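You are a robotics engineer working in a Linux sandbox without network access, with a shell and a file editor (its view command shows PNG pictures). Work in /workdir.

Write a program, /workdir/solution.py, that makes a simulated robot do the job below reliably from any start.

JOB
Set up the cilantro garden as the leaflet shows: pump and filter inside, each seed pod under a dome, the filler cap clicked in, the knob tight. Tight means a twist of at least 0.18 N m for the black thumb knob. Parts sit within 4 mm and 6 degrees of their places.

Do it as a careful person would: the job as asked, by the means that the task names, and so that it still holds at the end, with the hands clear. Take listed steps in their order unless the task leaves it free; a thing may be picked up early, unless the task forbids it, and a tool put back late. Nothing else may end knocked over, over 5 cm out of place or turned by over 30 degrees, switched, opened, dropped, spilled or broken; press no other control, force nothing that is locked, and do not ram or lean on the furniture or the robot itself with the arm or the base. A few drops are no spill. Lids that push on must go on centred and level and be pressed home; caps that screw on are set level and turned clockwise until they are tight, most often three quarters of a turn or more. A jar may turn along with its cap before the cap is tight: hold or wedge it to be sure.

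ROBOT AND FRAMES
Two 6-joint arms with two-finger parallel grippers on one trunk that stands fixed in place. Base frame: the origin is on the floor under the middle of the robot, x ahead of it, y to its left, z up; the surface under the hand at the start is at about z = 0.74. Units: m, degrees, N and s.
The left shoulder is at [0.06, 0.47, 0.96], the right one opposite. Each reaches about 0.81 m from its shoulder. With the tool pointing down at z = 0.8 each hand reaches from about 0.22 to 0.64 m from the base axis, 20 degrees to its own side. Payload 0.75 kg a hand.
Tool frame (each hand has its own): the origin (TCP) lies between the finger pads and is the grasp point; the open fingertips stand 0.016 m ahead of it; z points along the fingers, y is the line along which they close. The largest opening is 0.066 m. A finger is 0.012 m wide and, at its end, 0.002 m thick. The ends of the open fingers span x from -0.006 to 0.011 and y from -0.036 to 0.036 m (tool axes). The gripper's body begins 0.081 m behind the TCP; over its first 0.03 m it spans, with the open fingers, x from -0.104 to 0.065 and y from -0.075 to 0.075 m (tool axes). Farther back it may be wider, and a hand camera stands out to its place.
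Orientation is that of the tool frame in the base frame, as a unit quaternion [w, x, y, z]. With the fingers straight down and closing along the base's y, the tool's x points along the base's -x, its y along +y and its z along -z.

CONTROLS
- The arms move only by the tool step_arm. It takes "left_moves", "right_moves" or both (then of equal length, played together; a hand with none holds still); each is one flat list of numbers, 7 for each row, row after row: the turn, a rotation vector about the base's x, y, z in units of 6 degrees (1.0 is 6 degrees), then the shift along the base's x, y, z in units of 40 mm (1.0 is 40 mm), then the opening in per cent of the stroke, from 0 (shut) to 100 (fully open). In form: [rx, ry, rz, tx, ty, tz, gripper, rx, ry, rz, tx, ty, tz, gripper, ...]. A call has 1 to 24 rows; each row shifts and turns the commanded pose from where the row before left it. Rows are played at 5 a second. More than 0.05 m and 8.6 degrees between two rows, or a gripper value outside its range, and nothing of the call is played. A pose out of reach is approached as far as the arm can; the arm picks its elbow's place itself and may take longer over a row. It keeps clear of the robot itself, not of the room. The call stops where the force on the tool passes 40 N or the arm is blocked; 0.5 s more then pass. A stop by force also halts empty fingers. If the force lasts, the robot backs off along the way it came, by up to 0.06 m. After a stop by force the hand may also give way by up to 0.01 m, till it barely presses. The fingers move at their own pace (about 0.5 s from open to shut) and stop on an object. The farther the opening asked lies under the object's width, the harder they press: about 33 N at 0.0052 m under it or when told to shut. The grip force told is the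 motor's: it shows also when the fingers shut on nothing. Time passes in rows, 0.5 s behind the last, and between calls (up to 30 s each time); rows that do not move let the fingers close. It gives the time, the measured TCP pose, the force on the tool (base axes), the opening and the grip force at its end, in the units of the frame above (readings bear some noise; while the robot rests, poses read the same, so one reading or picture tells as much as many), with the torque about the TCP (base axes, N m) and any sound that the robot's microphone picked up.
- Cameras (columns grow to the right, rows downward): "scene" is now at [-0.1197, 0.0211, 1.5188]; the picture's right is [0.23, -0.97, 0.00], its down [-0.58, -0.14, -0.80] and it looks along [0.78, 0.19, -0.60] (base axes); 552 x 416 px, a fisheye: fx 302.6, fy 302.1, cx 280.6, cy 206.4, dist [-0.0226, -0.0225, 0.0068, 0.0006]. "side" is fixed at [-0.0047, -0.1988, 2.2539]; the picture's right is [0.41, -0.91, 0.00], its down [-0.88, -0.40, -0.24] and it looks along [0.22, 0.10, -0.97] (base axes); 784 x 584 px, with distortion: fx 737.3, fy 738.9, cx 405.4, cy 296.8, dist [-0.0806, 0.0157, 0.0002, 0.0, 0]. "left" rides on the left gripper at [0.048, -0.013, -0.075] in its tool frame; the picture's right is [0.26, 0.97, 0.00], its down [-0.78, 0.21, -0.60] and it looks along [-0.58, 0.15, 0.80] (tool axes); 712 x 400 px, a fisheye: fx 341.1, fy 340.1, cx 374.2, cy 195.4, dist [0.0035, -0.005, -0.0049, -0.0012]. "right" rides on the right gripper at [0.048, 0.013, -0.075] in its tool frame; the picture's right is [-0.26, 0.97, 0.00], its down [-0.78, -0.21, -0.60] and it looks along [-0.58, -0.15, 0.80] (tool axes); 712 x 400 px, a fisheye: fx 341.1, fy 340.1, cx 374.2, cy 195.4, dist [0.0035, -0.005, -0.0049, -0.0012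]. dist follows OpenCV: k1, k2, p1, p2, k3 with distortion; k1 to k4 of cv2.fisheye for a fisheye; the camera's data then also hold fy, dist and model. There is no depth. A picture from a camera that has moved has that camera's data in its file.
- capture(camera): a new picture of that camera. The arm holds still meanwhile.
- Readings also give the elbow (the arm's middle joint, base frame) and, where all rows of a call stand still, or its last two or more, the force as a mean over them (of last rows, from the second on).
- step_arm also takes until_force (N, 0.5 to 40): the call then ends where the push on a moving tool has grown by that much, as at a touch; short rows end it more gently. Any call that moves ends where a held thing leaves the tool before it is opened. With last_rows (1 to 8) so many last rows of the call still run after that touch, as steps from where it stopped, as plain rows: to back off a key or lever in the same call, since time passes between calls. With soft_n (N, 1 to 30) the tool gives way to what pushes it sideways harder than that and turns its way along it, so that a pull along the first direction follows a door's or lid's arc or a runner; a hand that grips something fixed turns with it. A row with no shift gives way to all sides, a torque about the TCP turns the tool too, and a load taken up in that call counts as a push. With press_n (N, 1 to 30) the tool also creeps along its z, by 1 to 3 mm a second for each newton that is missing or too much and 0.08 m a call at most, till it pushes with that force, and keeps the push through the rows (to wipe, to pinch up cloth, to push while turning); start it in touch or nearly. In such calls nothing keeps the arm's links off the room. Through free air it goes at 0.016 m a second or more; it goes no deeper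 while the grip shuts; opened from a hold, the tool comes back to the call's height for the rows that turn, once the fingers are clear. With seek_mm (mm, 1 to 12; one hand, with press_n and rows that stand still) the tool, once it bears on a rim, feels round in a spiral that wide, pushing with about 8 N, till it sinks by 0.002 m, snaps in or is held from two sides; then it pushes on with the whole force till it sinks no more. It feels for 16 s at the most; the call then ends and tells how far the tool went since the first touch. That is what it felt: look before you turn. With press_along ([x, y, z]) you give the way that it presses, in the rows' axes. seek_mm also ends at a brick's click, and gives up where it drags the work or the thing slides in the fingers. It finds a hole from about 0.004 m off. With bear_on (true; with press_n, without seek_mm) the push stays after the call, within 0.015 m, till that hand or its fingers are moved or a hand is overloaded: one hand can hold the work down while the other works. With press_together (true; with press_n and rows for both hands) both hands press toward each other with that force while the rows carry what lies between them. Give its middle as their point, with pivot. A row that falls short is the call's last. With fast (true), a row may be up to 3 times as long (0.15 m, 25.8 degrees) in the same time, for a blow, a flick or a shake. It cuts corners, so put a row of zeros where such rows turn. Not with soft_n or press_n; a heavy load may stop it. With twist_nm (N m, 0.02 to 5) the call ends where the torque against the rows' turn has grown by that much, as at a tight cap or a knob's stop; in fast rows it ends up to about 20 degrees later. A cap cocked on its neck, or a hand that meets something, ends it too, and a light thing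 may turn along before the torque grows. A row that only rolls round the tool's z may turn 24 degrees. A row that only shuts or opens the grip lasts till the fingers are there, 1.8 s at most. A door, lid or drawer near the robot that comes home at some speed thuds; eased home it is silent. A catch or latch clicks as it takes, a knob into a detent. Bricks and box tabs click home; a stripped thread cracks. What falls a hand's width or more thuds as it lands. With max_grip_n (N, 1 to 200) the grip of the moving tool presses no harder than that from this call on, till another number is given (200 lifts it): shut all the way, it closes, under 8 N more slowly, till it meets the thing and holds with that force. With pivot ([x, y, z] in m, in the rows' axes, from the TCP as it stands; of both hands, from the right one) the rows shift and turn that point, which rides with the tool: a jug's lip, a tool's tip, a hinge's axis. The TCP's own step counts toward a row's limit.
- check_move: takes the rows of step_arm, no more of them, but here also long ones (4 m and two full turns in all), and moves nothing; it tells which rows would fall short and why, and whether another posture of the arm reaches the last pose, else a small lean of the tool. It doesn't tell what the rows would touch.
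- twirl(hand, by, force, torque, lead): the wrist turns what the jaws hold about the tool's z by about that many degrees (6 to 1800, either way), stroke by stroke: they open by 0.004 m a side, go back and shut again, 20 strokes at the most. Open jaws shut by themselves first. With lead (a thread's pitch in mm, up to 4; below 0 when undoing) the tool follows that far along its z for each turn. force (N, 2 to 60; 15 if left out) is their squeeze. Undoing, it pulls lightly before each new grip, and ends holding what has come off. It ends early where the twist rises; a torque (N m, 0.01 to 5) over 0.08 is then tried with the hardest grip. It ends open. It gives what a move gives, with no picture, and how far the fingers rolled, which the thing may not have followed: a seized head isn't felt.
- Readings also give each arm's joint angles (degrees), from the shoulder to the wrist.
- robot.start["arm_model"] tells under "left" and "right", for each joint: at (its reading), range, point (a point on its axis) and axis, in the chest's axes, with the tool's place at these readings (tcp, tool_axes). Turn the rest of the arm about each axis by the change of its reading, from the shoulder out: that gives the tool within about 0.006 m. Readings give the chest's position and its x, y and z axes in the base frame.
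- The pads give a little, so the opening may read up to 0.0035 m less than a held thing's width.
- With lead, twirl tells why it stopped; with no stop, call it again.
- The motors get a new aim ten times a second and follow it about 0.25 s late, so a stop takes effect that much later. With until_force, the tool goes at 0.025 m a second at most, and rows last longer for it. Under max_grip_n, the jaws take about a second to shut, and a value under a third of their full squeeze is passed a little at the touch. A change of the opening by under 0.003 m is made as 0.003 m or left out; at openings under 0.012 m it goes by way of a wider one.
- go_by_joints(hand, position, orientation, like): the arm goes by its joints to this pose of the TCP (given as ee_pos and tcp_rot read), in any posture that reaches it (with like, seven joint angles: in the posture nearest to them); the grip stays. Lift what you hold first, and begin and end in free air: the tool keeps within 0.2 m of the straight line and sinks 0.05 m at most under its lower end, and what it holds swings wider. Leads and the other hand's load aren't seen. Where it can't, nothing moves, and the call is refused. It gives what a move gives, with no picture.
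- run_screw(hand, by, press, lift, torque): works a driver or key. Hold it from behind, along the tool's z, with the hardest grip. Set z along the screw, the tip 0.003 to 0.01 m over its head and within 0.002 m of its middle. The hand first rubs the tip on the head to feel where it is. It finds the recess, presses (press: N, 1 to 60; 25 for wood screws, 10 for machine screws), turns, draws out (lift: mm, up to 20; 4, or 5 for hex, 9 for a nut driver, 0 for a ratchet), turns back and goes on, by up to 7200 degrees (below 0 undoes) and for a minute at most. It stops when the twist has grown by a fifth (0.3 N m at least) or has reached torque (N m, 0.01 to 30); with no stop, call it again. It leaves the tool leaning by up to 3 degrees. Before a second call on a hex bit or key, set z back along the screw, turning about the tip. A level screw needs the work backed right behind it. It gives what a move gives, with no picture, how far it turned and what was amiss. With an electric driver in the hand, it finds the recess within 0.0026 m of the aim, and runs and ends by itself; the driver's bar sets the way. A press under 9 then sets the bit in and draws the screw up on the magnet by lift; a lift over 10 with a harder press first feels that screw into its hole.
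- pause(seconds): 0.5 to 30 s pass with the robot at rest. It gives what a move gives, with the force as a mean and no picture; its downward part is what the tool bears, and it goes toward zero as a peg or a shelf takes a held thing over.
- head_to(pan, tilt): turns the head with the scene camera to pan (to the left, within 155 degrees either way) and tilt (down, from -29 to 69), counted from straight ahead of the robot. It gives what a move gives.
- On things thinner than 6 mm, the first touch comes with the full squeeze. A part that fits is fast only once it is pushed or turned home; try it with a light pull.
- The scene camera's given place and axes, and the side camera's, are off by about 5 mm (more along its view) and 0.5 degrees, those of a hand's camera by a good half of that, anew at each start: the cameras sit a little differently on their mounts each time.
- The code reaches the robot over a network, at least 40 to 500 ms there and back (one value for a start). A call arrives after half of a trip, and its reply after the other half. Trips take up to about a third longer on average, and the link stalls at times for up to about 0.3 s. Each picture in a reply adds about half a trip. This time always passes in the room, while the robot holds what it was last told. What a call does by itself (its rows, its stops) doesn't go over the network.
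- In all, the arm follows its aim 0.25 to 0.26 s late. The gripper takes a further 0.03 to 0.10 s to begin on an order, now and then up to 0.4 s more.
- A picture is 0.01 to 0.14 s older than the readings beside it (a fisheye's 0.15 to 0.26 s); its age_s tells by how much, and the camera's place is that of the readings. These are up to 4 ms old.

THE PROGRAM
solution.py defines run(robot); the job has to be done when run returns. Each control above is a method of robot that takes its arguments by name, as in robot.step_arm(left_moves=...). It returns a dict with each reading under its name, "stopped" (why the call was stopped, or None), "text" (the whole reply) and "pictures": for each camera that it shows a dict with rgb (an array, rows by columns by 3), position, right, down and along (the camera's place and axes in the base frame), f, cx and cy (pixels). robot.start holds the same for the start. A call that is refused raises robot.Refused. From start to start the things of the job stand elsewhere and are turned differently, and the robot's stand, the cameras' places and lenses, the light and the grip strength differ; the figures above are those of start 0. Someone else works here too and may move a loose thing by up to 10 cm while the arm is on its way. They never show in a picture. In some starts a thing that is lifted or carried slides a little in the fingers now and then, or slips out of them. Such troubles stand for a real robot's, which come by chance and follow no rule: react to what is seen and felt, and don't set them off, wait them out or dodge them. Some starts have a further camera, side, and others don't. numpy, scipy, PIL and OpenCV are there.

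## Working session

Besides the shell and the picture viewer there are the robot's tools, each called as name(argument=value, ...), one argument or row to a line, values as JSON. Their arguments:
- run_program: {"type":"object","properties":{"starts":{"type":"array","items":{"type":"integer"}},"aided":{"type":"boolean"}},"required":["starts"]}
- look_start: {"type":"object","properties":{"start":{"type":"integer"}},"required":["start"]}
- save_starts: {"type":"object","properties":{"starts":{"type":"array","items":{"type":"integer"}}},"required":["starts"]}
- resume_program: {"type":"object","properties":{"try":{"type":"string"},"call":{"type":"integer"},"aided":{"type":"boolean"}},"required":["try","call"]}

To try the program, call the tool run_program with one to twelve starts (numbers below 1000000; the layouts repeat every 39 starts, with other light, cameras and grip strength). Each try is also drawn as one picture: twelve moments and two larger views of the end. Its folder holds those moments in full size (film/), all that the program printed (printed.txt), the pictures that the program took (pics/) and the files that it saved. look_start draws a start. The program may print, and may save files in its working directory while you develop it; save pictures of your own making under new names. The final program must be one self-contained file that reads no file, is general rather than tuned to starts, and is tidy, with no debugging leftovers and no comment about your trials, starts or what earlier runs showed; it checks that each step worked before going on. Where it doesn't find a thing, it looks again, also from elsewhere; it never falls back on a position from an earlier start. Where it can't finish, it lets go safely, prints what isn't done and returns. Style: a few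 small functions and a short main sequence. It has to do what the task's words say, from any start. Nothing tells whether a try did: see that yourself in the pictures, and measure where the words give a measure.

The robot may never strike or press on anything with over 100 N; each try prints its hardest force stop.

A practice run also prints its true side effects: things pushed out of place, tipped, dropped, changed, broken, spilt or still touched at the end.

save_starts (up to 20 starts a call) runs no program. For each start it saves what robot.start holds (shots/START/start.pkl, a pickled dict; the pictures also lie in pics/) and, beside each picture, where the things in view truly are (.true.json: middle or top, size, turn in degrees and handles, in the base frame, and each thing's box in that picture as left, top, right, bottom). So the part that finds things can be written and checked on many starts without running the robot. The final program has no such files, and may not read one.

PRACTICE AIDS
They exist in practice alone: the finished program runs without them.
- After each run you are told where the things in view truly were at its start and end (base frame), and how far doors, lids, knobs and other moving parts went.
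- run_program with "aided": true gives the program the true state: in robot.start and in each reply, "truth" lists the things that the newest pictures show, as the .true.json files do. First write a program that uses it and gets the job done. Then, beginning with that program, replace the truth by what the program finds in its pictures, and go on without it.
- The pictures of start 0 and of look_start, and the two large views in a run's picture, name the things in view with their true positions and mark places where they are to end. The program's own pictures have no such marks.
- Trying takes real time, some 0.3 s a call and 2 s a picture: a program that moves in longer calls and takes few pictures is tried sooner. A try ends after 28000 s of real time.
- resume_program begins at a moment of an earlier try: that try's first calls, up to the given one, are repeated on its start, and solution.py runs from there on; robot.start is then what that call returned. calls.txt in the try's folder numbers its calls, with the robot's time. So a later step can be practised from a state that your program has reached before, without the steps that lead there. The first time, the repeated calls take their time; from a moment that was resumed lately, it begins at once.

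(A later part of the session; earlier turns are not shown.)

```bash
cd /workdir/dev; cat src/5_*.py
```

```text
# ---------------------------------------------------------------- what is where

CELL = 0.004
FIELD = grid(0.12 + CELL * np.arange(190), CELL * np.arange(-180, 180), [0]).reshape(190, 360, 3)


def cells(points):
    return np.int32(np.clip(np.round((points - FIELD[0, 0])[..., :2] / CELL), 0, np.array(FIELD.shape[:2]) - 1))


class Thing:
    def __init__(self, kind, T):
        self.kind, self.shape, self.pose = kind, kind.shape, T
        self.home, self.sightings = None, []

    def middle(self):
        return apply(self.pose, self.shape.middle)

    def distance(self, points):
        return self.shape.distance(apply(inv(self.pose), points))


def hidden_by(things):
    def hidden(points, eye):
        out, ways = np.zeros(len(points), bool), unit(eye - points)
        for thing in things:
            low, high = thing.shape.low - 0.001, thing.shape.high + 0.001
            starts, rays = apply(inv(thing.pose), points), ways @ thing.pose[:3, :3] + 1e-9
            first, last = np.sort([(low - starts) / rays, (high - starts) / rays], 0)
            first, last = np.maximum(first.max(1), 0.002), np.minimum(last.min(1), norm(eye - points, axis=1))
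            met = (first < last) & ~out
            if met.any():
                steps = np.linspace(first[met], last[met], 32)[..., None]
                out[met] = (thing.shape.distance(starts[met] + rays[met] * steps) < 0.0005).any(0)
        return out
    return hidden


def flatten(U, T):
    """The pose U, kept at the height and tilt of T."""
    return pose([*U[:2, 3], T[2, 3]], (0, 0, heading(U @ inv(T)))) @ pose(-T[:3, 3]) @ T


def colour_map(views, colours, z):
    """The share of the views that show each cell of the field, at this height, in one of these colours."""
    field, shown, weight = FIELD + [0, 0, z], 0, 0.3
    for view in views:
        pixels, near = view.project(field), norm(field - view.pose[:3, 3], axis=2) ** -2
        shown = shown + near * view.sample(view.coloured(*colours) * view.unknown, pixels)
        weight = weight + near * view.sample(view.unknown, pixels)
    return np.float32((shown + 0.1) / weight)


def guesses(views, kind, rest, count, area):
    """Likely poses of a kind on the table: where the views show its colour on its footprint and not around it."""
    shape, upright = kind.shape, lean(rest) < 1
    heights = apply(rest, shape.hulls[-1 if kind is GAUGE else 0])[:, 2]
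    shown = np.mean([colour_map(views, kind.colours, TABLE + heights.min() + share * np.ptp(heights))
                     for share in (0.1, 0.5, 0.9)], 0) ** 2
    yaws = np.arange(0, 360 / (len(kind.turns) if upright else 1), 16 if len(kind.turns) == ROUND else 6)
    poses = spin(2, yaws) @ pose(-apply(rest, shape.middle) * [1, 1, 0]) @ rest
    scores, size = [], int(shape.radius / CELL) + 8
    for T in poses:
        foot = np.zeros((2 * size + 1,) * 2, np.uint8)
        for points in shape.hulls:
            cv2.fillConvexPoly(foot, cv2.convexHull(np.int32(8 * (apply(T, points)[:, 1::-1] / CELL + size))), 1, shift=3)
        halo = cv2.dilate(foot, np.ones((9, 9))) - cv2.dilate(foot, np.ones((3, 3)))
        scores.append(cv2.filter2D(shown, -1, foot / foot.sum() - halo / halo.sum()))
    best, turn, out = np.max(scores, 0) * area, np.argmax(scores, 0), []
    flips = [0] if len(yaws) == 1 else [0, 45, 90, 135] if upright and shape.radius < 0.05 else [0, 180]
    while len(out) < count and best.max() > 0.02:
        i, j = np.unravel_index(best.argmax(), best.shape)
        out.append([pose(FIELD[i, j] + [0, 0, TABLE], (0, 0, flip)) @ poses[turn[i, j]] for flip in flips])
        cv2.circle(best, (int(j), int(i)), int(min(shape.radius, 0.04) / CELL), 0, -1)
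    return sum(out, [])


def judge(views, kind, T, hidden):
    """Fits a guess in the views that show it best. Gives how well it agrees with them, and its pose."""
    shape, worth = kind.shape, []
    for view in views:
        points = apply(T, shape.skin[::len(shape.skin) // 40])
        worth.append((view.sample(view.unknown, view.project(points)) > 0).mean() ** 2
                     / norm(points.mean(0) - view.pose[:3, 3]))
    scores, weights = [0], [0.05]
    for rank, k in enumerate(np.argsort(worth)[::-1][:4]):
        if worth[k] > 0.1 and (rank < 2 or max(scores) > 0.1):
            view, reach = views[k], 0.008 + shape.radius / 20
            span = [reach, reach, 0, 0, 0, (0 if len(kind.turns) == ROUND and lean(T) < 1 else 0.7 / shape.radius)]
            U, share, _ = view.fit(shape, T, [0.004, 0.004, 0.002, 0.5, 0.5, 4], span if rank == 0 else None, hidden,
                                   pose(apply(T, shape.middle)))
            inside = view.silhouette(shape, U)
            around = (cv2.dilate(inside, np.ones((9, 9))) - cv2.dilate(inside, np.ones((3, 3)))) * view.unknown
            colour, inside = view.coloured(*kind.colours), inside * view.unknown
            match = (colour * inside).sum() / (inside.sum() + 1) - (colour * around).sum() / (around.sum() + 1)
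            scores.append(share * max(0, match))
            weights.append(worth[k])
            T = flatten(U, T) if rank == 0 else T
    return np.average(scores, weights=weights), T


class Head:
    """The scene camera, with the error of its given pose."""

    def __init__(self):
        self.errors, self.doubt = np.zeros(6), np.array([0.005] * 3 + [0.5] * 3)

    def camera(self, given, errors=None):
        return given @ twist(self.errors if errors is None else errors)


class Shot:
    """Where a camera was for one picture, and how that place changes with each error of its arm or head."""

    def __init__(self, rig, reading):
        self.rig, self.reading = rig, reading
        self.rates = np.transpose([untwist(rig.camera(reading, rig.errors + nudge) @ inv(self.camera())) / nudge.sum()
                                   for nudge in np.diag(rig.doubt) / 100])

    def camera(self):
        return self.rig.camera(self.reading)


class World:
    def __init__(self, robot):
        self.robot, self.head = robot, Head()
        self.arms = [Arm(robot, side) for side in SIGN]
        self.things, self.gone, self.bare = [], [], FIELD[..., 0] < 0
        self.plate = Thing(PLATE, pose((0, 0, 0.78)))

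    def of(self, kind):
        return [thing for thing in self.things if thing.kind is kind]

    def take(self, thing):
        """Takes a thing off the map. Its sightings still tell about the arms."""
        self.things.remove(thing)
        self.gone.append(Thing(thing.kind, thing.pose))
        self.gone[-1].sightings, thing.sightings = thing.sightings, []
        return thing

    def hidden(self, *but):
        return hidden_by([thing for thing in self.things if thing not in but] + [self.plate])

    def picture(self, arm=None):
        """A view from the hand of an arm, or else from the head."""
        name = arm.side if arm else "scene"
        if arm:
            arm.note(self.robot.pause(seconds=0.5))
        view = View(self.robot.capture(camera=name)["pictures"][name])
        view.shot = Shot(arm, arm.q) if arm else Shot(self.head, view.pose)
        if arm:
            view.pose = arm.mount
            for corners in both_fingers(FINGER, arm.gap) + both_fingers(KNUCKLE, arm.gap):
                view.cover(corners)
            if arm.load:
                view.bare = view.free
                view.free = view.free * (1 - cv2.dilate(view.silhouette(arm.load.shape, arm.held), np.ones((9, 9))))
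        view.pose = view.shot.camera()
        return view

    def chart(self, views):
        """Maps the table: its outline, and the part of it that is not taken up by anything but known things."""
        self.mark_known(views, self.things)
        self.bare |= colour_map(views, ("wood", "tan"), TABLE) > 0.6
        wood = np.uint8(self.bare)
        for thing in self.things:
            cv2.fillConvexPoly(wood, cv2.convexHull(cells(apply(thing.pose, thing.shape.points))[:, ::-1].copy()), 1)
        wood = cv2.morphologyEx(cv2.morphologyEx(wood, cv2.MORPH_CLOSE, np.ones((5, 5))), cv2.MORPH_OPEN, np.ones((7, 7)))
        outline = max(cv2.findContours(wood, cv2.RETR_EXTERNAL, cv2.CHAIN_APPROX_SIMPLE)[0], key=cv2.contourArea)
        self.table = cv2.erode(cv2.fillConvexPoly(0 * wood, cv2.convexHull(outline), 1), np.ones((5, 5)))
        self.wood = cv2.morphologyEx(cv2.fillPoly(0 * wood, [outline], 1), cv2.MORPH_CLOSE, np.ones((21, 21)),
                                     borderValue=0)
        wall = FIELD[..., 1] < FIELD[self.wood > 0, 1].min()
        leaflet = (self.wood == 0) & (FIELD[..., 0] > 0.58) & (FIELD[..., 1] < 0.3)
        self.room = CELL * (cv2.distanceTransform(np.uint8(~wall & ~leaflet), cv2.DIST_L2, 5) - 1)

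    def clearance(self, points, *but):
        """How far each set of points stays from the table, the wall, the leaflet, the robot and the things."""
        i, j = np.moveaxis(cells(points), -1, 0)
        out = np.minimum(points[..., 2] - TABLE, self.room[i, j] - 0.005)
        for thing in self.things + [self.plate]:
            if thing not in but:
                near = norm(points - thing.middle(), axis=-1) < thing.shape.radius + 0.04
                out[near] = np.minimum(out[near], thing.distance(points[near]) - 0.008 * (thing is self.plate))
        return out.min(-1)

    def mark_known(self, views, things):
        for view in views:
            view.unknown = view.free * (1 - view.silhouette(PLATE.shape, self.plate.pose))
            for thing in things:
                own = cv2.dilate(view.coloured(*thing.kind.colours), np.ones((5, 5)))
                view.unknown *= 1 - own * cv2.dilate(view.silhouette(thing.shape, thing.pose), np.ones((3, 3)))

    def align(self, view):
        """Turns a hand's view till all known things lie on their edges."""
        points, ways = np.hstack([view.edges(thing.shape, thing.pose, self.hidden(thing)) for thing in self.things])
        for span, fine in ((7, 3), (1.5, 1.5)) if len(points) > 60 else ():
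            view.pose = view.pose @ inv(twist(view.search(points, ways, view.pose, [0] * 3 + [span] * 3, fine)))

    def survey(self, views):
        """Finds all things and the arms' errors from a view of the head and views of the hands."""
        self.find(views[:1])
        for view in views:
            if view is not views[0]:
                view.pose = view.shot.camera()
                self.align(view)
            self.sight(view, [0.008, 0.008, 0, 0, 0, 0])
            self.adjust()
        for _ in range(2):
            self.things, self.bare = [], FIELD[..., 0] < 0
            for view in views:
                view.pose = view.shot.camera()
            self.find(views)
            for view in views:
                self.sight(view)
            self.adjust()
        self.chart(views)

    def find(self, views):
        """Looks for the things that are not known yet, in those parts of the views that known things leave free."""
        self.chart(views)
        for kinds in KINDS * 2:
            if all(len(self.of(kind)) == len(kind.homes) for kind in kinds):
                continue
            self.mark_known(views, self.things)
            found = []
            for kind in kinds:
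                if len(self.of(kind)) < len(kind.homes):
                    found += [(*judge(views, kind, T, self.hidden()), kind)
                              for T in guesses(views, kind, kind.rest, 2 * sum(len(k.homes) for k in kinds) + 1, self.table)]
            for score, T, kind in sorted(found, key=lambda f: -f[0]):
                thing = Thing(kind, T)
                skin = apply(T, kind.shape.skin[::20])
                if score > 0.1 and all(other.distance(skin).min() > -0.002 and norm((
                        other.middle() - thing.middle())[:2]) > 0.02 for other in self.things):
                    if len(self.of(kind)) < len(kind.homes):
                        self.things.append(thing)
                        DBG('found', thing, score)

    def sight(self, view, span=None):
        """Notes where this view shows the known things."""
        for thing in self.things:
            if norm(thing.middle() - view.pose[:3, 3]) < 0.55 or view.shot.rig is self.head:
                U, share, H = view.fit(thing.shape, thing.pose, [0.006] * 3 + [1.5] * 2 + [3], span, self.hidden(thing))
                if share > 0.45:
                    spread = inv(H + np.diag([1e3] * 3 + [1e-3] * 3)) + np.diag([0.0007 ** 2] * 3 + [0.3 ** 2] * 3)
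                    thing.sightings.append((view.shot, inv(view.pose) @ U, inv(spread)))

    def adjust(self):
        """Finds the errors of arms and cameras, and the places of the things, that best agree with all sightings."""
        rigs, marks = self.arms + [self.head], [thing for thing in self.things + self.gone if thing.sightings]
        first = dict(zip(rigs, np.cumsum([0] + [len(rig.errors) for rig in rigs])))
        prior = np.r_[(*(rig.doubt for rig in rigs), np.tile([0.05, 0.05, 10], len(marks)))] ** -2.0
        fixed = len(prior) - 3 * len(marks)
        for softness in (100, 20, 8):
            A, b = np.diag(prior), -prior * np.r_[(*(rig.errors for rig in rigs), np.zeros(3 * len(marks)))]
            cameras = {shot: shot.camera() for shot in {s[0] for thing in marks for s in thing.sightings}}
            for k, thing in enumerate(marks):
                for shot, seen, W in thing.sightings:
                    U = cameras[shot] @ seen
                    miss = np.r_[(U - thing.pose)[:3, 3], untwist(U @ thing.pose.T * np.pad(np.ones((3, 3)), (0, 1)))[3:]]
                    J = np.c_[shot.rates, -np.eye(6)[:, [0, 1, 5]]]
                    J[:3, :-3] += np.cross(np.radians(shot.rates[3:].T), U[:3, 3]).T
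                    columns = np.r_[first[shot.rig] + np.arange(len(shot.rig.errors)), fixed + 3 * k + np.arange(3)]
                    weighted = J.T @ W / (1 + miss @ W @ miss / softness)
                    A[np.ix_(columns, columns)] += weighted @ J
                    b[columns] -= weighted @ miss
            step = np.linalg.solve(A, b)
            for rig in rigs:
                rig.errors = rig.errors + step[first[rig]:][:len(rig.errors)]
            for thing, (x, y, yaw) in zip(marks, step[fixed:].reshape(-1, 3)):
                thing.pose = pose(thing.pose[:3, 3] + [x, y, 0], (0, 0, yaw)) @ pose(-thing.pose[:3, 3]) @ thing.pose
```

```bash
cd /workdir/dev; cat src/6_*.py src/7_*.py src/8_*.py; cat harness.py lib.py
```

```text
# ---------------------------------------------------------------- planning

LEANS = np.arange(-130, 131, 10)
SLACK, RELEASE, HOVER = 0.012, 0.006, 0.05
NO_WAY = 1e3


class Trouble(Exception):
    """A step did not work."""


def backed(T, way=HOVER):
    return T @ pose((0, 0, -way))


def strain(arm, poses):
    """What it costs an arm to hold its tool at these poses: little, unless a joint is near its end."""
    q = arm.joints(poses)
    margin = np.minimum(q - LOWEST, HIGHEST - q).min(-1)
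    return np.where(margin > 3, np.maximum(0, 1 - margin / 25) ** 2 * 3, NO_WAY)


def effort(world, arm, poses, gap, *but):
    """What it costs to grip or let go at each of these tool poses."""
    cost = strain(arm, poses) + strain(arm, raised(poses, 0.04)) / 3 + ((180 - lean(poses)) / 30) ** 2
    fine = (cost < NO_WAY / 3) & (lean(poses) > 112)
    points = hand_points(gap)
    clear = world.clearance(carried(poses[fine], np.vstack([points, points[::3] - [0, 0, 0.03]])), *but)
    cost[fine] += np.where(clear > 0.001, np.maximum(0, 1 - clear / 0.007) ** 2 * 3, NO_WAY)
    return np.where(fine, cost, NO_WAY)


def best_grasp(world, thing, goal, arms=None, at_home=False):
    """The cheapest way to carry a thing to a pose: its cost, the arm, the tool in the thing's frame and the width."""
    kind, best = thing.kind, (NO_WAY, None, None, None)
    for arm, (grip, width) in itertools.product(arms or world.arms, kind.grips):
        tools = kind.turns[:, None] @ grip @ spin(1, 180 - LEANS) @ inv(PAD)
        if strain(arm, thing.pose @ tools).min() < NO_WAY:
            pick = effort(world, arm, thing.pose @ tools, min(OPEN, width + SLACK))
            place = effort(world, arm, goal @ tools, width + RELEASE, thing).min(0)
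            if kind is KNOB and at_home:
                place[LEANS != 0] = NO_WAY
            cost = pick + place + 40 * norm((grip[:3, 3] - kind.shape.middle) * [1, 1, kind is POST])
            k = np.unravel_index(cost.argmin(), cost.shape)
            if cost[k] < best[0]:
                best = cost[k], arm, tools[k], width
    return best


def free_spots(world, thing, near, taken=()):
    """Poses on the table where a thing could wait, the best first."""
    free = world.wood.copy()
    for points in [apply(t.pose, t.shape.points) for t in world.things if t is not thing] + list(taken):
        cv2.fillConvexPoly(free, cv2.convexHull(cells(points)[:, ::-1].copy()), 0)
    free[FIELD[..., 0] < 0.22] = 0
    room, shape = cv2.distanceTransform(free, cv2.DIST_L2, 5) * CELL, thing.shape
    reach = np.min([norm((FIELD - shoulder(side))[..., :2], axis=2) for side in SIGN], 0)
    worth = 5 * np.minimum(room, shape.radius + 0.045) - norm((FIELD - near)[..., :2], axis=2) - 3 * np.maximum(0, reach - 0.52)
    worth[room < min(shape.radius, 0.04) + 0.012] = -9
    rest = pose(-apply(thing.kind.rest, shape.middle) * [1, 1, 0]) @ thing.kind.rest
    while worth.max() > -9:
        i, j = np.unravel_index(worth.argmax(), worth.shape)
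        cv2.circle(worth, (int(j), int(i)), 10, -9, -1)
        for yaw in [0] if len(thing.kind.turns) == ROUND else range(0, 360, 45):
            T = pose(FIELD[i, j] + [0, 0, TABLE], (0, 0, yaw)) @ rest
            if room[tuple(cells(apply(T, shape.points)).T)].min() > 0.012:
                yield T


# ---------------------------------------------------------------- moving and looking

def travel(world, arm, T):
    """Takes the tool and its load to a pose, over everything between."""
    for other in world.arms:
        if other is not arm and not other.parked:
            park(world, other)
    start, points = arm.hand(), hand_points(max(arm.gap, arm.opening / 100 * OPEN))[::2]
    if arm.load:
        points = np.vstack([points, apply(arm.held, arm.load.shape.points[::3])])
    near = np.abs(arm.joints(T) - arm.q).max() < 8
    for level in min(start[2, 3], T[2, 3]) + np.arange(0, 0.3, 0.02):
        a, b = (raised(U, max(0, level - U[2, 3])) for U in (start, T))
        way = arm.curved(a, b)
        passed = [arm.hand(p + (q - p) * t) for p, q in zip([arm.joints(a)] + way, way) for t in (0.33, 0.67, 1)]
        if world.clearance(carried(np.array(passed), points)).min() > (0.008 if near else 0.022):
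            break
    arm.parked = False
    up, down_ = (arm.straight(U, V, 0.035) if abs((U - V)[2, 3]) > 0.002 else [] for U, V in ((start, a), (b, T)))
    if arm.play(up + way + down_):
        raise Trouble(f"the {arm.side} arm was stopped on its way: {arm.reply['stopped']}")


def park(world, arm):
    arm.parked, arm.opening = True, arm.opening if arm.load else 100
    travel(world, arm, down((0.25, 0.42 * SIGN[arm.side], 1.1)))
    arm.parked = True


def look(world, arm):
    """Takes a picture with the hand, and learns from all known things in it."""
    view = world.picture(arm)
    world.sight(view)
    world.adjust()
    view.pose = view.shot.camera()
    return view


def locate(world, view, thing, loose=False):
    """Where this view shows a thing that should stand at its known place, or None."""
    doubt = [0.004, 0.004, 0.003, 3, 3, 4] if loose else [0.003, 0.003, 0.001, 0.4, 0.4, 2]
    fits = [view.fit(thing.shape, thing.pose, doubt, span, world.hidden(thing), pose(thing.middle()))
            for span in (None, [0.008, 0.008, 0, 0, 0, 0.2 / thing.shape.radius * (len(thing.kind.turns) < ROUND)])]
    T, share, _ = fits[int(fits[1][1] > fits[0][1] + 0.03)]
    DBG("locate", view, thing, T, share)
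    return T if share > 0.35 else None


def check_hold(arm, view):
    """Measures how the load lies in the fingers."""
    view.free, free = view.bare, view.free
    hand, shape = arm.hand(), arm.load.shape
    doubt = [0.003, 0.0007, 0.002, 1.5, 4, 1.5]
    fits = [view.fit(shape, hand @ arm.held, doubt, span, None, hand @ PAD) for span in (None, [0.007, 0, 0.007, 0, 10, 0])]
    T, share, _ = fits[int(fits[1][1] > fits[0][1] + 0.05)]
    DBG("hold", view, arm.load, T, share, hand @ arm.held)
    view.free = free
    if share > 0.3:
        arm.held = inv(hand) @ T


# ---------------------------------------------------------------- handling

def pick(world, thing, arm, tool, width):
    arm.opening = 100
    travel(world, arm, backed(thing.pose @ tool))
    seen = locate(world, look(world, arm), thing)
    if seen is None:
        raise Trouble(f"the {thing.kind.name} is not where it was")
    arm.opening = min(100, 100 * (width + SLACK) / OPEN)
    arm.line(backed(seen @ tool, 0.03))
    arm.settle(backed(seen @ tool, 0.03), 0.002, 1)
    arm.line(backed(seen @ tool, 0.002), pace=0.012)
    arm.settle(seen @ tool, 0.0013)
    arm.spread(0, max_grip_n=thing.kind.squeeze)
    DBG("grip", arm, thing, seen @ tool)
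    if not width - 0.005 < arm.gap < width + 0.003:
        arm.spread(width + SLACK)
        arm.line(backed(arm.hand()))
        raise Trouble(f"the fingers missed the {thing.kind.name}")
    held = inv(arm.hand()) @ seen
    held[1, 3] = inv(tool)[1, 3]
    arm.load, arm.held, arm.width = world.take(thing), held, width
    arm.line(raised(arm.hand(), 0.03), pace=0.015)


def best_turn(world, arm, goal, heights):
    """Of the poses at which the load looks the same as at goal, the one that the arm reaches best."""
    goals = goal @ arm.load.kind.turns
    tools = goals @ inv(arm.held)
    cost = effort(world, arm, raised(tools, heights[0]), arm.width + RELEASE) + strain(arm, raised(tools, heights[1]))
    return arm.load.kind.turns[np.argmin(cost + np.abs(arm.joints(tools) - arm.q)[:, 5] / 300)]


def let_go(world, arm):
    thing = arm.load
    thing.pose = arm.hand() @ arm.held
    arm.spread(arm.width + RELEASE)
    arm.load = None
    world.things.append(thing)
    arm.line(backed(arm.hand(), 0.02), backed(arm.hand(), HOVER), pace=0.015)
    arm.spread(OPEN)
    return thing


def set_down(world, arm, goal):
    goal = goal @ best_turn(world, arm, goal, (0, 0.03))
    travel(world, arm, raised(goal, 0.02) @ inv(arm.held))
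    check_hold(arm, look(world, arm))
    arm.line(raised(goal, 0.008) @ inv(arm.held))
    arm.settle(raised(goal, 0.008) @ inv(arm.held), 0.002)
    arm.line(raised(goal, -0.001) @ inv(arm.held), pace=0.004)
    arm.settle(raised(goal, -0.001) @ inv(arm.held), 0.002, 1)
    thing = let_go(world, arm)
    thing.pose = flatten(thing.pose, goal)
    look(world, arm)


def put_aside(world, thing, near, taken=(), then=None):
    """Moves a thing to a free spot; with then, to one from which it can be carried on to that pose."""
    start, plans = thing.pose, []
    for spot in itertools.islice(free_spots(world, thing, near, taken), 60):
        plan = best_grasp(world, thing, spot)
        if then is not None and plan[0] < NO_WAY:
            thing.pose = spot
            plan = (plan[0] + best_grasp(world, thing, then, at_home=True)[0],) + plan[1:]
            thing.pose = start
        plans += [(plan, spot)] * int(plan[0] < NO_WAY)
        if len(plans) > 5:
            break
    if not plans:
        raise Trouble(f"there is no way to move the {thing.kind.name}")
    plan, spot = min(plans, key=lambda p: p[0][0])
    pick(world, thing, *plan[1:])
    set_down(world, plan[1], spot)


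def insert(world, arm, base, home):
    """Brings the load over its home on the base, and into it."""
    kind = arm.load.kind
    home = home @ best_turn(world, arm, base.pose @ home, (kind.drop, kind.depth + 0.012))
    travel(world, arm, raised(base.pose @ home, kind.depth + 0.014) @ inv(arm.held))
    for _ in range(4):
        view = look(world, arm)
        check_hold(arm, view)
        seen = locate(world, view, base)
        if seen is None:
            raise Trouble(f"the {base.kind.name} is not where it was")

        def tool(height):
            return seen @ raised(home, height) @ inv(arm.held)
        arm.line(tool(kind.depth + 0.004))
        arm.settle(tool(kind.depth + 0.004), 0.0009 if kind.push else 0.0015)
        DBG("over", arm, seen @ home)
        if kind.push:
            arm.press(kind.push, seek_mm=4)
        else:
            arm.line(tool(kind.drop), pace=0.01)
        DBG("in", arm, seen @ home)
        if (arm.hand() - tool(kind.drop))[2, 3] < 0.004:
            return home
        arm.line(tool(kind.depth + 0.014), pace=0.012)
    raise Trouble(f"the {kind.name} did not go in")


def install(world, kind, home):
    base = world.of(kind.on)[0]
    goal = base.pose @ raised(home, kind.drop)
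    plans = [(best_grasp(world, thing, goal, at_home=True), thing) for thing in world.of(kind) if thing.home is None]
    plan, thing = min(plans, key=lambda p: p[0][0])
    if plan[0] >= NO_WAY:
        put_aside(world, thing, goal[:3, 3], then=goal)
        plan = best_grasp(world, thing, goal, at_home=True)
    arm = plan[1]
    DBG("plan", thing, plan)
    pick(world, thing, *plan[1:])
    turned = insert(world, arm, base, home)
    let_go(world, arm)
    thing.pose, thing.home = base.pose @ turned, home
    view = look(world, arm)
    locate(world, view, thing, loose=True)


# ---------------------------------------------------------------- bringing the tank within reach

BENCH = 0.325 + 0.02j
SHELF = pose((0.115, 0.0, 0.825))
PINCHES = [(complex(x, y), 0) for x in (-0.1, -0.055, 0.055, 0.1) for y in (-0.0571, 0.0571)] + [
    (-0.0571j, 0), (-0.1463, 90), (0.1463, 90)]


def search(world, thing):
    """Finds a thing again that is not where it was."""
    before = world.take(thing).pose
    for arm in world.arms:
        if not arm.parked:
            park(world, arm)
    view = world.picture()
    world.find([view])
    found = [other for other in world.of(thing.kind) if not other.sightings and other.home is None]
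    if not found:
        raise Trouble(f"the {thing.kind.name} is lost")
    if thing.kind is TANK and abs(heading(found[0].pose @ inv(before))) > 90:
        found[0].pose = found[0].pose @ spin(2, 180)
    world.sight(view)
    world.adjust()
    return found[0]


def slide(place, turn, pinch, shift):
    """The tank's place and turn (complex numbers) after a point of it is pulled along a straight line."""
    lever = pinch * turn
    before = np.angle(lever * np.conj(shift))
    after = 2 * np.arctan(np.tan(before / 2) * np.exp(-np.abs(shift * lever) / (np.abs(lever) ** 2 + 0.09 ** 2)))
    swing = np.exp(1j * (after - before))
    return place + lever + shift - lever * swing, turn * swing


def tank_pose(place, turn):
    return pose((place.real, place.imag, TABLE), (0, 0, np.angle(turn, deg=True)))


def off_bench(place, turn):
    return np.abs(place - BENCH) + 0.12 * np.abs(turn.real)


def reachable(*points):
    spans = [np.abs(np.array(np.broadcast_arrays(*points)) - complex(*shoulder(side)[:2])) for side in SIGN]
    return np.any([span.max(0) < 0.585 for span in spans], 0) & (points[-1].real > 0.25)


def pulls(world, tank):
    """Plans of two pulls that bring the tank to the bench, the best first.

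    Gives for each the first pinch, the tank's poses in the first pull and in both, and the things in the way."""
    start = complex(*tank.pose[:2, 3]), complex(*tank.pose[:2, 0])
    spots, span = np.array([p for p, _ in PINCHES]), np.arange(-0.3, 0.301, 0.015)
    k, shift = (x.ravel() for x in np.meshgrid(np.arange(len(spots)), (span[:, None] + 1j * span).ravel()))
    held = start[0] + spots[k] * start[1]
    k, shift = (x[reachable(held, held + shift) & (np.abs(shift) > 0.01)] for x in (k, shift))
    place, turn = (x[:, None] for x in slide(*start, spots[k], shift))
    held, goal = place + spots * turn, BENCH + spots * 1j * np.sign(turn.imag)
    second = np.where(reachable(held, goal) & (off_bench(place, turn) > 0.012), goal - held, 0)
    cost = (8 * np.maximum(0.01, off_bench(*slide(place, turn, spots, second))) + off_bench(place, turn) / 2
            + np.abs(shift)[:, None] + np.abs(second) + 0.1 * (second != 0))
    i, j = np.unravel_index(np.argsort(cost, None)[:4000], cost.shape)
    shares = np.linspace(0, 1, 9)
    places, turns = np.concatenate([slide(*start, spots[k[i], None], shift[i, None] * shares),
                                    slide(place[i], turn[i], spots[j, None], second[i, j, None] * shares)], 2)
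    others = [thing for thing in world.things if thing is not tank and thing.pose[2, 3] < 0.8]
    gaps = []
    for thing in others:
        rim = apply(thing.pose, thing.shape.points[::len(thing.shape.points) // 16]) @ [1, 1j, 0]
        local = (rim - places[..., None]) / turns[..., None]
        gaps.append(np.maximum(np.abs(local.real) - 0.152, np.abs(local.imag) - 0.06).min(2))
    gaps = np.array(gaps)
    blocked = gaps[..., 1:].min(2) < np.clip(gaps[..., 0] - 0.002, 0.012, 0.025)
    corners = places[..., None] + turns[..., None] * (grid((-0.152, 0, 0.152), (-0.06, 0.06)) @ [1, 1j])
    room = world.room[tuple(np.moveaxis(cells(np.stack([corners.real, corners.imag, 0 * corners.real], -1)), -1, 0))].min(2)
    fine = (room.min(1) > min(0.02, room[0, 0] - 0.004)) & (corners.real.min((1, 2)) > 0.215)
    cost = cost[i, j] + np.array([0.1 + 2 * thing.shape.radius for thing in others]) @ blocked + 5 * ~fine
    for n in np.argsort(cost)[:300]:
        poses = [tank_pose(*state) for state in zip(places[n], turns[n])]
        yield PINCHES[k[i[n]]], poses[:9], poses, [thing for thing, hit in zip(others, blocked[:, n]) if hit]


def best_pinch(world, tank, pinch, poses, blockers):
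    """The arm and the tool's pose in the tank's frame for a pull, or None."""
    grips = pose((pinch[0].real, pinch[0].imag, 0.043)) @ spin(2, pinch[1] + np.array([0, 180]))
    tools = (grips[:, None] @ spin(1, 180 + np.array([-20, -10, 0, 10, 20])) @ inv(PAD)).reshape(-1, 4, 4)
    path = np.array(poses)[::2, None] @ tools
    costs = np.array([effort(world, arm, path, 0.024, tank, *blockers).sum(0)
                      + NO_WAY * (np.abs(np.diff(arm.joints(path), axis=0)).max((0, 2)) > 90) for arm in world.arms])
    side, k = np.unravel_index(costs.argmin(), costs.shape)
    return (world.arms[side], tools[k]) if costs.min() < NO_WAY else None


def pull(world, tank, arm, tool, poses):
    arm.opening = 100
    travel(world, arm, backed(tank.pose @ tool, 0.07))
    seen = locate(world, look(world, arm), tank)
    if seen is None:
        return
    arm.opening = 100 * 0.026 / OPEN
    arm.line(backed(seen @ tool, 0.045))
    arm.settle(backed(seen @ tool, 0.045), 0.003, 1)
    arm.line(seen @ tool, pace=0.012)
    arm.settle(seen @ tool, 0.002, 2)
    arm.spread(0, max_grip_n=200)
    arm.line(*(T @ tool for T in poses[1:]), pace=0.012)
    lag = (poses[-1] @ tool - arm.hand())[:3, 3] * [1, 1, 0]
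    DBG("pull", arm, poses[-1] @ tool)
    arm.shift(lag, 3)
    arm.shift(-0.8 * lag, 2)
    tank.pose, sightings = poses[-1], tank.sightings
    arm.spread(0.026)
    arm.line(backed(arm.hand(), 0.06), pace=0.015)
    world.gone.append(Thing(TANK, poses[0]))
    world.gone[-1].sightings, tank.sightings = sightings, []


def bring_tank(world):
    """Pulls the tank to where both hands reach all of it. The deck waits on the robot's base meanwhile."""
    for _ in range(24):
        tank, deck = world.of(TANK)[0], world.of(DECK)[0]
        if off_bench(complex(*tank.pose[:2, 3]), complex(*tank.pose[:2, 0])) < 0.025:
            return
        if deck.pose[2, 3] < 0.8:
            spot = SHELF @ spin(2, 90 * np.sign(deck.pose[1, 0]))
            plan = best_grasp(world, deck, raised(spot, 0.008))
            DBG("plan", deck, plan)
            pick(world, deck, *plan[1:])
            set_down(world, plan[1], spot)
        for pinch, poses, swept, blockers in pulls(world, tank):
            how = best_pinch(world, tank, pinch, poses, blockers)
            if how and all(best_grasp(world, thing, thing.pose)[0] < NO_WAY for thing in blockers):
                break
        else:
            raise Trouble("there is no way to pull the tank near")
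        DBG("pulls", pinch, swept, blockers, how)
        if blockers:
            side = -1 if blockers[0].kind in (BASKET, POD, DOME) else 1
            taken = [apply(T, TANK.shape.points * [1.12, 1.3, 1]) for T in swept]
            put_aside(world, blockers[0], (0.4, 0.35 * side, 0), taken)
        else:
            pull(world, tank, *how, poses)
            search(world, tank)
    raise Trouble("the tank does not come near")


# ---------------------------------------------------------------- the job

OUTLOOKS = [(0.27, 0.38, 0.97, 0, -20), (0.42, 0.38, 0.97, 0, -5), (0.42, 0.2, 0.97, 0, 0), (0.27, 0.2, 0.97, 10, -20),
            (0.33, 0.05, 0.95, 55, 0), (0.4, 0.1, 0.93, -10, 25), (0.4, 0.1, 0.96, -55, 0)]


def survey(world):
    for arm in world.arms:
        arm.play(arm.curved(arm.hand(), down((0.25, 0.42 * SIGN[arm.side], 1.1))))
    world.robot.head_to(pan=0, tilt=55)
    views = [world.picture()]
    for arm in world.arms:
        sign = SIGN[arm.side]
        for x, y, z, yaw, pitch in OUTLOOKS:
            T = down((x, sign * y, z), sign * (np.degrees(np.arctan2(y - 0.47, x - 0.06)) + yaw), pitch)
            arm.play(arm.curved(arm.hand(), T))
            views.append(world.picture(arm))
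        arm.play(arm.curved(arm.hand(), down((0.25, 0.42 * sign, 1.1))))
    world.survey(views)




# ---- development harness
import contextlib, pickle, traceback, time
np.set_printoptions(precision=4, suppress=True, linewidth=170)
LOG = []
def run(robot):
    f = open('log.txt', 'w', buffering=1); t0 = time.time(); c0 = time.process_time()
    with contextlib.redirect_stdout(f):
        try: main(robot)
        except Exception: print(traceback.format_exc())
        print('real time %.0f cpu %.0f' % (time.time() - t0, time.process_time() - c0))
    f.close(); pickle.dump(LOG, open('log.pkl', 'wb'))
import glob,pickle,sys,time
def DBG(*a): pass
exec(''.join(open(f).read() for f in sorted(glob.glob('/workdir/dev/src/[1-8]_*.py'))))
from plot import grid as sheet, panel
np.set_printoptions(precision=4, suppress=True, linewidth=170)
def bright(im,g=.75,top=230): return np.clip(255*(im/top)**g,0,255).astype(np.uint8)
def draw(view,items,scale=2,crop=None,hidden=None):
    im=cv2.resize(bright(view.rgb),None,fx=scale,fy=scale,interpolation=cv2.INTER_CUBIC);pts=[]
    for k,(shape,T) in enumerate(items):
        P,D=view.edges(shape,T,hidden);uv=(view.project(P)+.5)*scale-.5;pts.append(uv)
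        for u in uv: cv2.circle(im,tuple(np.round(u*16).astype(int)),12,[(255,0,255),(0,255,255),(255,255,0),(0,255,0)][k%4],-1,cv2.LINE_AA,4)
    if crop:
        c=np.vstack(pts);c=(c.min(0)+c.max(0))/2 if len(c) else np.array([356,200])*scale
        im=cv2.getRectSubPix(im,crop,tuple(float(v) for v in np.round(c)))
    return im
def label(im,t): cv2.putText(im,str(t),(4,14),0,.45,(255,255,255),3);cv2.putText(im,str(t),(4,14),0,.45,(200,0,0),1);return im
def show(ims,n): sheet(ims,n,'/workdir/tmp/m.png')
NAMES={'garden tank':'tank','green deck':'deck','water pump':'pump','blue filter':'filter','net basket':'basket','cilantro seed pod':'pod','clear dome':'dome'}
def truths(l): return [(NAMES[t['name']],pose([*t['centre'][:2],t['foot_top_z'][0]],[0,0,t['yaw']])) for t in l['truth']]
class Fake:
    def __init__(s,start): s.start=start
BY={k.name:k for ks in KINDS for k in ks}
def surveyed(st):
    Vs,Ts,wood=pickle.load(open(f'/workdir/tmp/sv_{st}.pkl','rb'));V=[]
    for lens,T,free in Vs: v=View(lens);v.pose=T;v.free=free;V.append(v)
    return V,[Thing(BY[n],T) for n,T in Ts],wood
class FakeRobot:
    start=pickle.load(open('/workdir/shots/0/start.pkl','rb'))
def offline(st):
    V,T,maps=surveyed(st);w=World(FakeRobot);w.things=T;w.wood,w.room,w.table=maps;w.bare=w.wood>0;return w,V
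```

```bash
cd /workdir; ls; ls runs | tail -20; cat dev/plot.py; cat dev/replay.py; cat dev/dry.py; ls runs/013* | head -30; head -c 1500 runs/013*/calls.txt; cat ~/.env
```

```text
dev
pics
runs
shots
solution.py
start0
tmp
002_start1
003_start0
004_start0
005_start0
006_start0
007_start9
008_start11
008_start9
010_start4
011_start11
012_start2
012_start47
012_start48
012_start5
012_start6
012_start7
013_start6
import numpy as np, cv2
COL=[(200,0,0),(0,150,0),(0,0,220),(200,120,0),(160,0,160),(0,150,150),(0,0,0)]
def panel(series,title='',w=640,h=260):
    im=np.full((h,w,3),255,np.uint8)
    xs=np.concatenate([np.asarray(s[0],float) for s in series]);ys=np.concatenate([np.asarray(s[1],float) for s in series])
    x0,x1,y0,y1=xs.min(),xs.max()+1e-9,ys.min(),ys.max()+1e-9
    f=lambda x,y:(int(45+(x-x0)/(x1-x0)*(w-55)),int(h-20-(y-y0)/(y1-y0)*(h-40)))
    for t in np.linspace(y0,y1,5):
        cv2.line(im,f(x0,t),f(x1,t),(225,225,225));cv2.putText(im,'%.2f'%t,(0,f(x0,t)[1]+4),0,.35,(0,0,0))
    for t in np.linspace(x0,x1,6): cv2.putText(im,'%.2f'%t,(f(t,y0)[0]-18,h-4),0,.35,(0,0,0))
    for k,s in enumerate(series):
        pts=[f(x,y) for x,y in zip(s[0],s[1])]
        if len(s)<3: cv2.polylines(im,[np.array(pts)],False,COL[k%7],1,cv2.LINE_AA)
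        for p in pts: cv2.circle(im,p,2,COL[k%7],-1)
    cv2.putText(im,title,(50,12),0,.45,(0,0,0));return im
def grid(ims,n,path):
    h=max(i.shape[0] for i in ims);w=max(i.shape[1] for i in ims)
    out=np.zeros((h*((len(ims)+n-1)//n),w*n,3),np.uint8)
    for k,i in enumerate(ims): out[k//n*h:k//n*h+i.shape[0],k%n*w:k%n*w+i.shape[1]]=i
    cv2.imwrite(path,out[...,::-1])
from lib import *
RUNS={4:'010',2:'012',5:'012',6:'012',7:'012',47:'012',48:'012'}
class R:
    def pause(s,seconds): return s.start
    def capture(s,camera): return {'pictures':{camera:s.next}}
def load(st,skip=()):
    L=pickle.load(open(f'../runs/{RUNS[st]}_start{st}/log.pkl','rb'));r=R()
    r.start=dict(pickle.load(open(f'../shots/0/start.pkl','rb')));r.start['pictures']={l['side']:l['pic'] for l in L if l['tag']=='start'}
    w=World(r);w.spare=[];V=[];n=0
    for l in L:
        if l['tag']=='scene' and not V: r.next=l['pic'];V.append(w.picture());w.truth=truths(l)
        if l['tag']=='survey':
            n+=1
            if (n-1)%7 in skip: continue
            a=w.arms[l['side']=='right'];a.note=lambda r:0;a.q=l['q'];r.next=l['pic'];V.append(w.picture(a))
    return w,V
def report(w):
    E=[]
    for n,T in w.truth:
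        c=[t for t in w.things if t.kind.name==n]
        if not c: print('   missing',n);continue
        t=min(c,key=lambda t:norm((t.pose-T)[:2,3]));E.append([*(t.pose-T)[:2,3]*1e3,(heading(t.pose@inv(T))+180/len(t.kind.turns))%(360/len(t.kind.turns))-180/len(t.kind.turns) if len(t.kind.turns)<9 else 0])
    E=np.array(E);print('   mean',E[:,:2].mean(0).round(1),'maxdev',np.abs(E[:,:2]-E[:,:2].mean(0)).max(0).round(1),'yaw',E[E[:,2]!=0,2].round(1))
SC=[]
import lib
lib.DBG=lambda k,*a:SC.append("%s %.2f"%(a[0].kind.name[:3],a[1])) if k=="found" else 0
if __name__=='__main__':
  for st in list(RUNS)[int(sys.argv[1])::2]:
    w,V=load(st);t=time.time();w.survey(V)
    print(st,'%.1fs'%(time.time()-t),len(w.things)," ".join(SC[-len(w.things):]));report(w)
    for a in w.arms: print('   ',(a.errors*([1]*6+[1e3]*3+[1]*3+[1e3]*3)).round(1))
    for v in V: v.pose=v.shot.camera()
    pickle.dump(([(v.lens,v.pose,v.free) for v in V],[(t.kind.name,t.pose) for t in w.things],(w.wood,w.room,w.table)),open(f'../tmp/sv_{st}.pkl','wb'))
import lib
from lib import *
def top(w,extra=()):
    im=cv2.resize(np.uint8(np.dstack([w.wood*90,w.wood*70,(w.room<0)*120])),None,fx=2,fy=2,interpolation=0)
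    f=lambda P:cv2.convexHull(np.int32(((P-FIELD[0,0])[:,1::-1]/CELL*2)))
    for t in w.things: cv2.fillConvexPoly(im,f(apply(t.pose,t.shape.points)),(200,200,200))
    for P,c in extra: cv2.polylines(im,[f(P)],True,c)
    return np.ascontiguousarray(im[::-1,::-1][60:,40:-40])
if __name__=='__main__':
  ims=[]
  for st in (4,2,5,6,7,47,48):
    w,V=offline(st);tank,deck=w.of(TANK)[0],w.of(DECK)[0];t0=time.time();log=[];ex=[];w0=[Thing(t.kind,t.pose) for t in w.things]
    if st==4: tank.pose=pose((.56,.0,TABLE),(0,0,178))
    spot=SHELF@spin(2,-90);p=best_grasp(w,deck,raised(spot,.008));log.append('deck %.1f %s'%(p[0],p[1] and p[1].side));deck.pose=spot
    for it in range(20):
        if off_bench(complex(*tank.pose[:2,3]),complex(*tank.pose[:2,0]))<.025: break
        for n,(pinch,poses,swept,blockers) in enumerate(pulls(w,tank)):
            how=best_pinch(w,tank,pinch,poses,blockers)
            if how and all(best_grasp(w,t,t.pose)[0]<NO_WAY for t in blockers): break
        else: log.append('NO WAY');break
        if blockers:
            b=blockers[0];side=-1 if b.kind in(BASKET,POD,DOME) else 1
            b.pose=next(free_spots(w,b,(.4,.35*side,0),[apply(T,TANK.shape.points*[1.12,1.3,1]) for T in swept]));log.append(b.kind.name);ex.append((apply(b.pose,b.shape.points),(255,0,0)))
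        else:
            tank.pose=poses[-1];log.append('pull#%d %s %s'%(n,how[0].side,np.round(pinch[0],2)));ex+=[(apply(T,TANK.shape.points),[(0,255,0),(255,255,0),(0,255,255)][it%3]) for T in poses[::4]]
    print(st,'%.0fs'%(time.time()-t0),log,tank.pose[:2,3],round(heading(tank.pose)))
    T=w.things;w.things=w0;ims.append(label(top(w,ex),st));w.things=T
    out=[]
    for kind in STEPS:
        base=w.of(kind.on)[0]
        for home in kind.homes:
            p,t=min([(best_grasp(w,t,base.pose@raised(home,kind.drop),at_home=True),t) for t in w.of(kind) if t.home is None],key=lambda p:p[0][0])
            out.append('%s %.1f%s%d'%(kind.name[:3],p[0],p[1].side[0],180-lean(t.pose@p[2])) if p[1] else kind.name+' NONE');t.pose=base.pose@home;t.home=home
    print('    %.0fs'%(time.time()-t0),' '.join(out))
  show(ims,3)
calls.txt
film
film.png
log.pkl
log.txt
pics
printed.txt
solution.py
1 3.5 s step_arm
2 3.9 s check_move
3 7.6 s step_arm
4 8.0 s check_move
5 11.8 s step_arm
6 12.1 s check_move
7 15.8 s step_arm
8 16.2 s check_move
9 19.9 s step_arm
10 20.2 s check_move
11 23.9 s step_arm
12 24.3 s check_move
13 28.0 s step_arm
14 28.3 s check_move
15 32.0 s step_arm
16 32.4 s check_move
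17 36.1 s step_arm
18 36.4 s check_move
19 40.1 s step_arm
20 40.5 s check_move
21 44.2 s step_arm
22 44.6 s check_move
23 48.2 s step_arm
24 48.6 s check_move
25 52.3 s step_arm
26 56.9 s step_arm
27 57.9 s step_arm
28 59.8 s step_arm
export OMP_NUM_THREADS=1 OPENBLAS_NUM_THREADS=1
```

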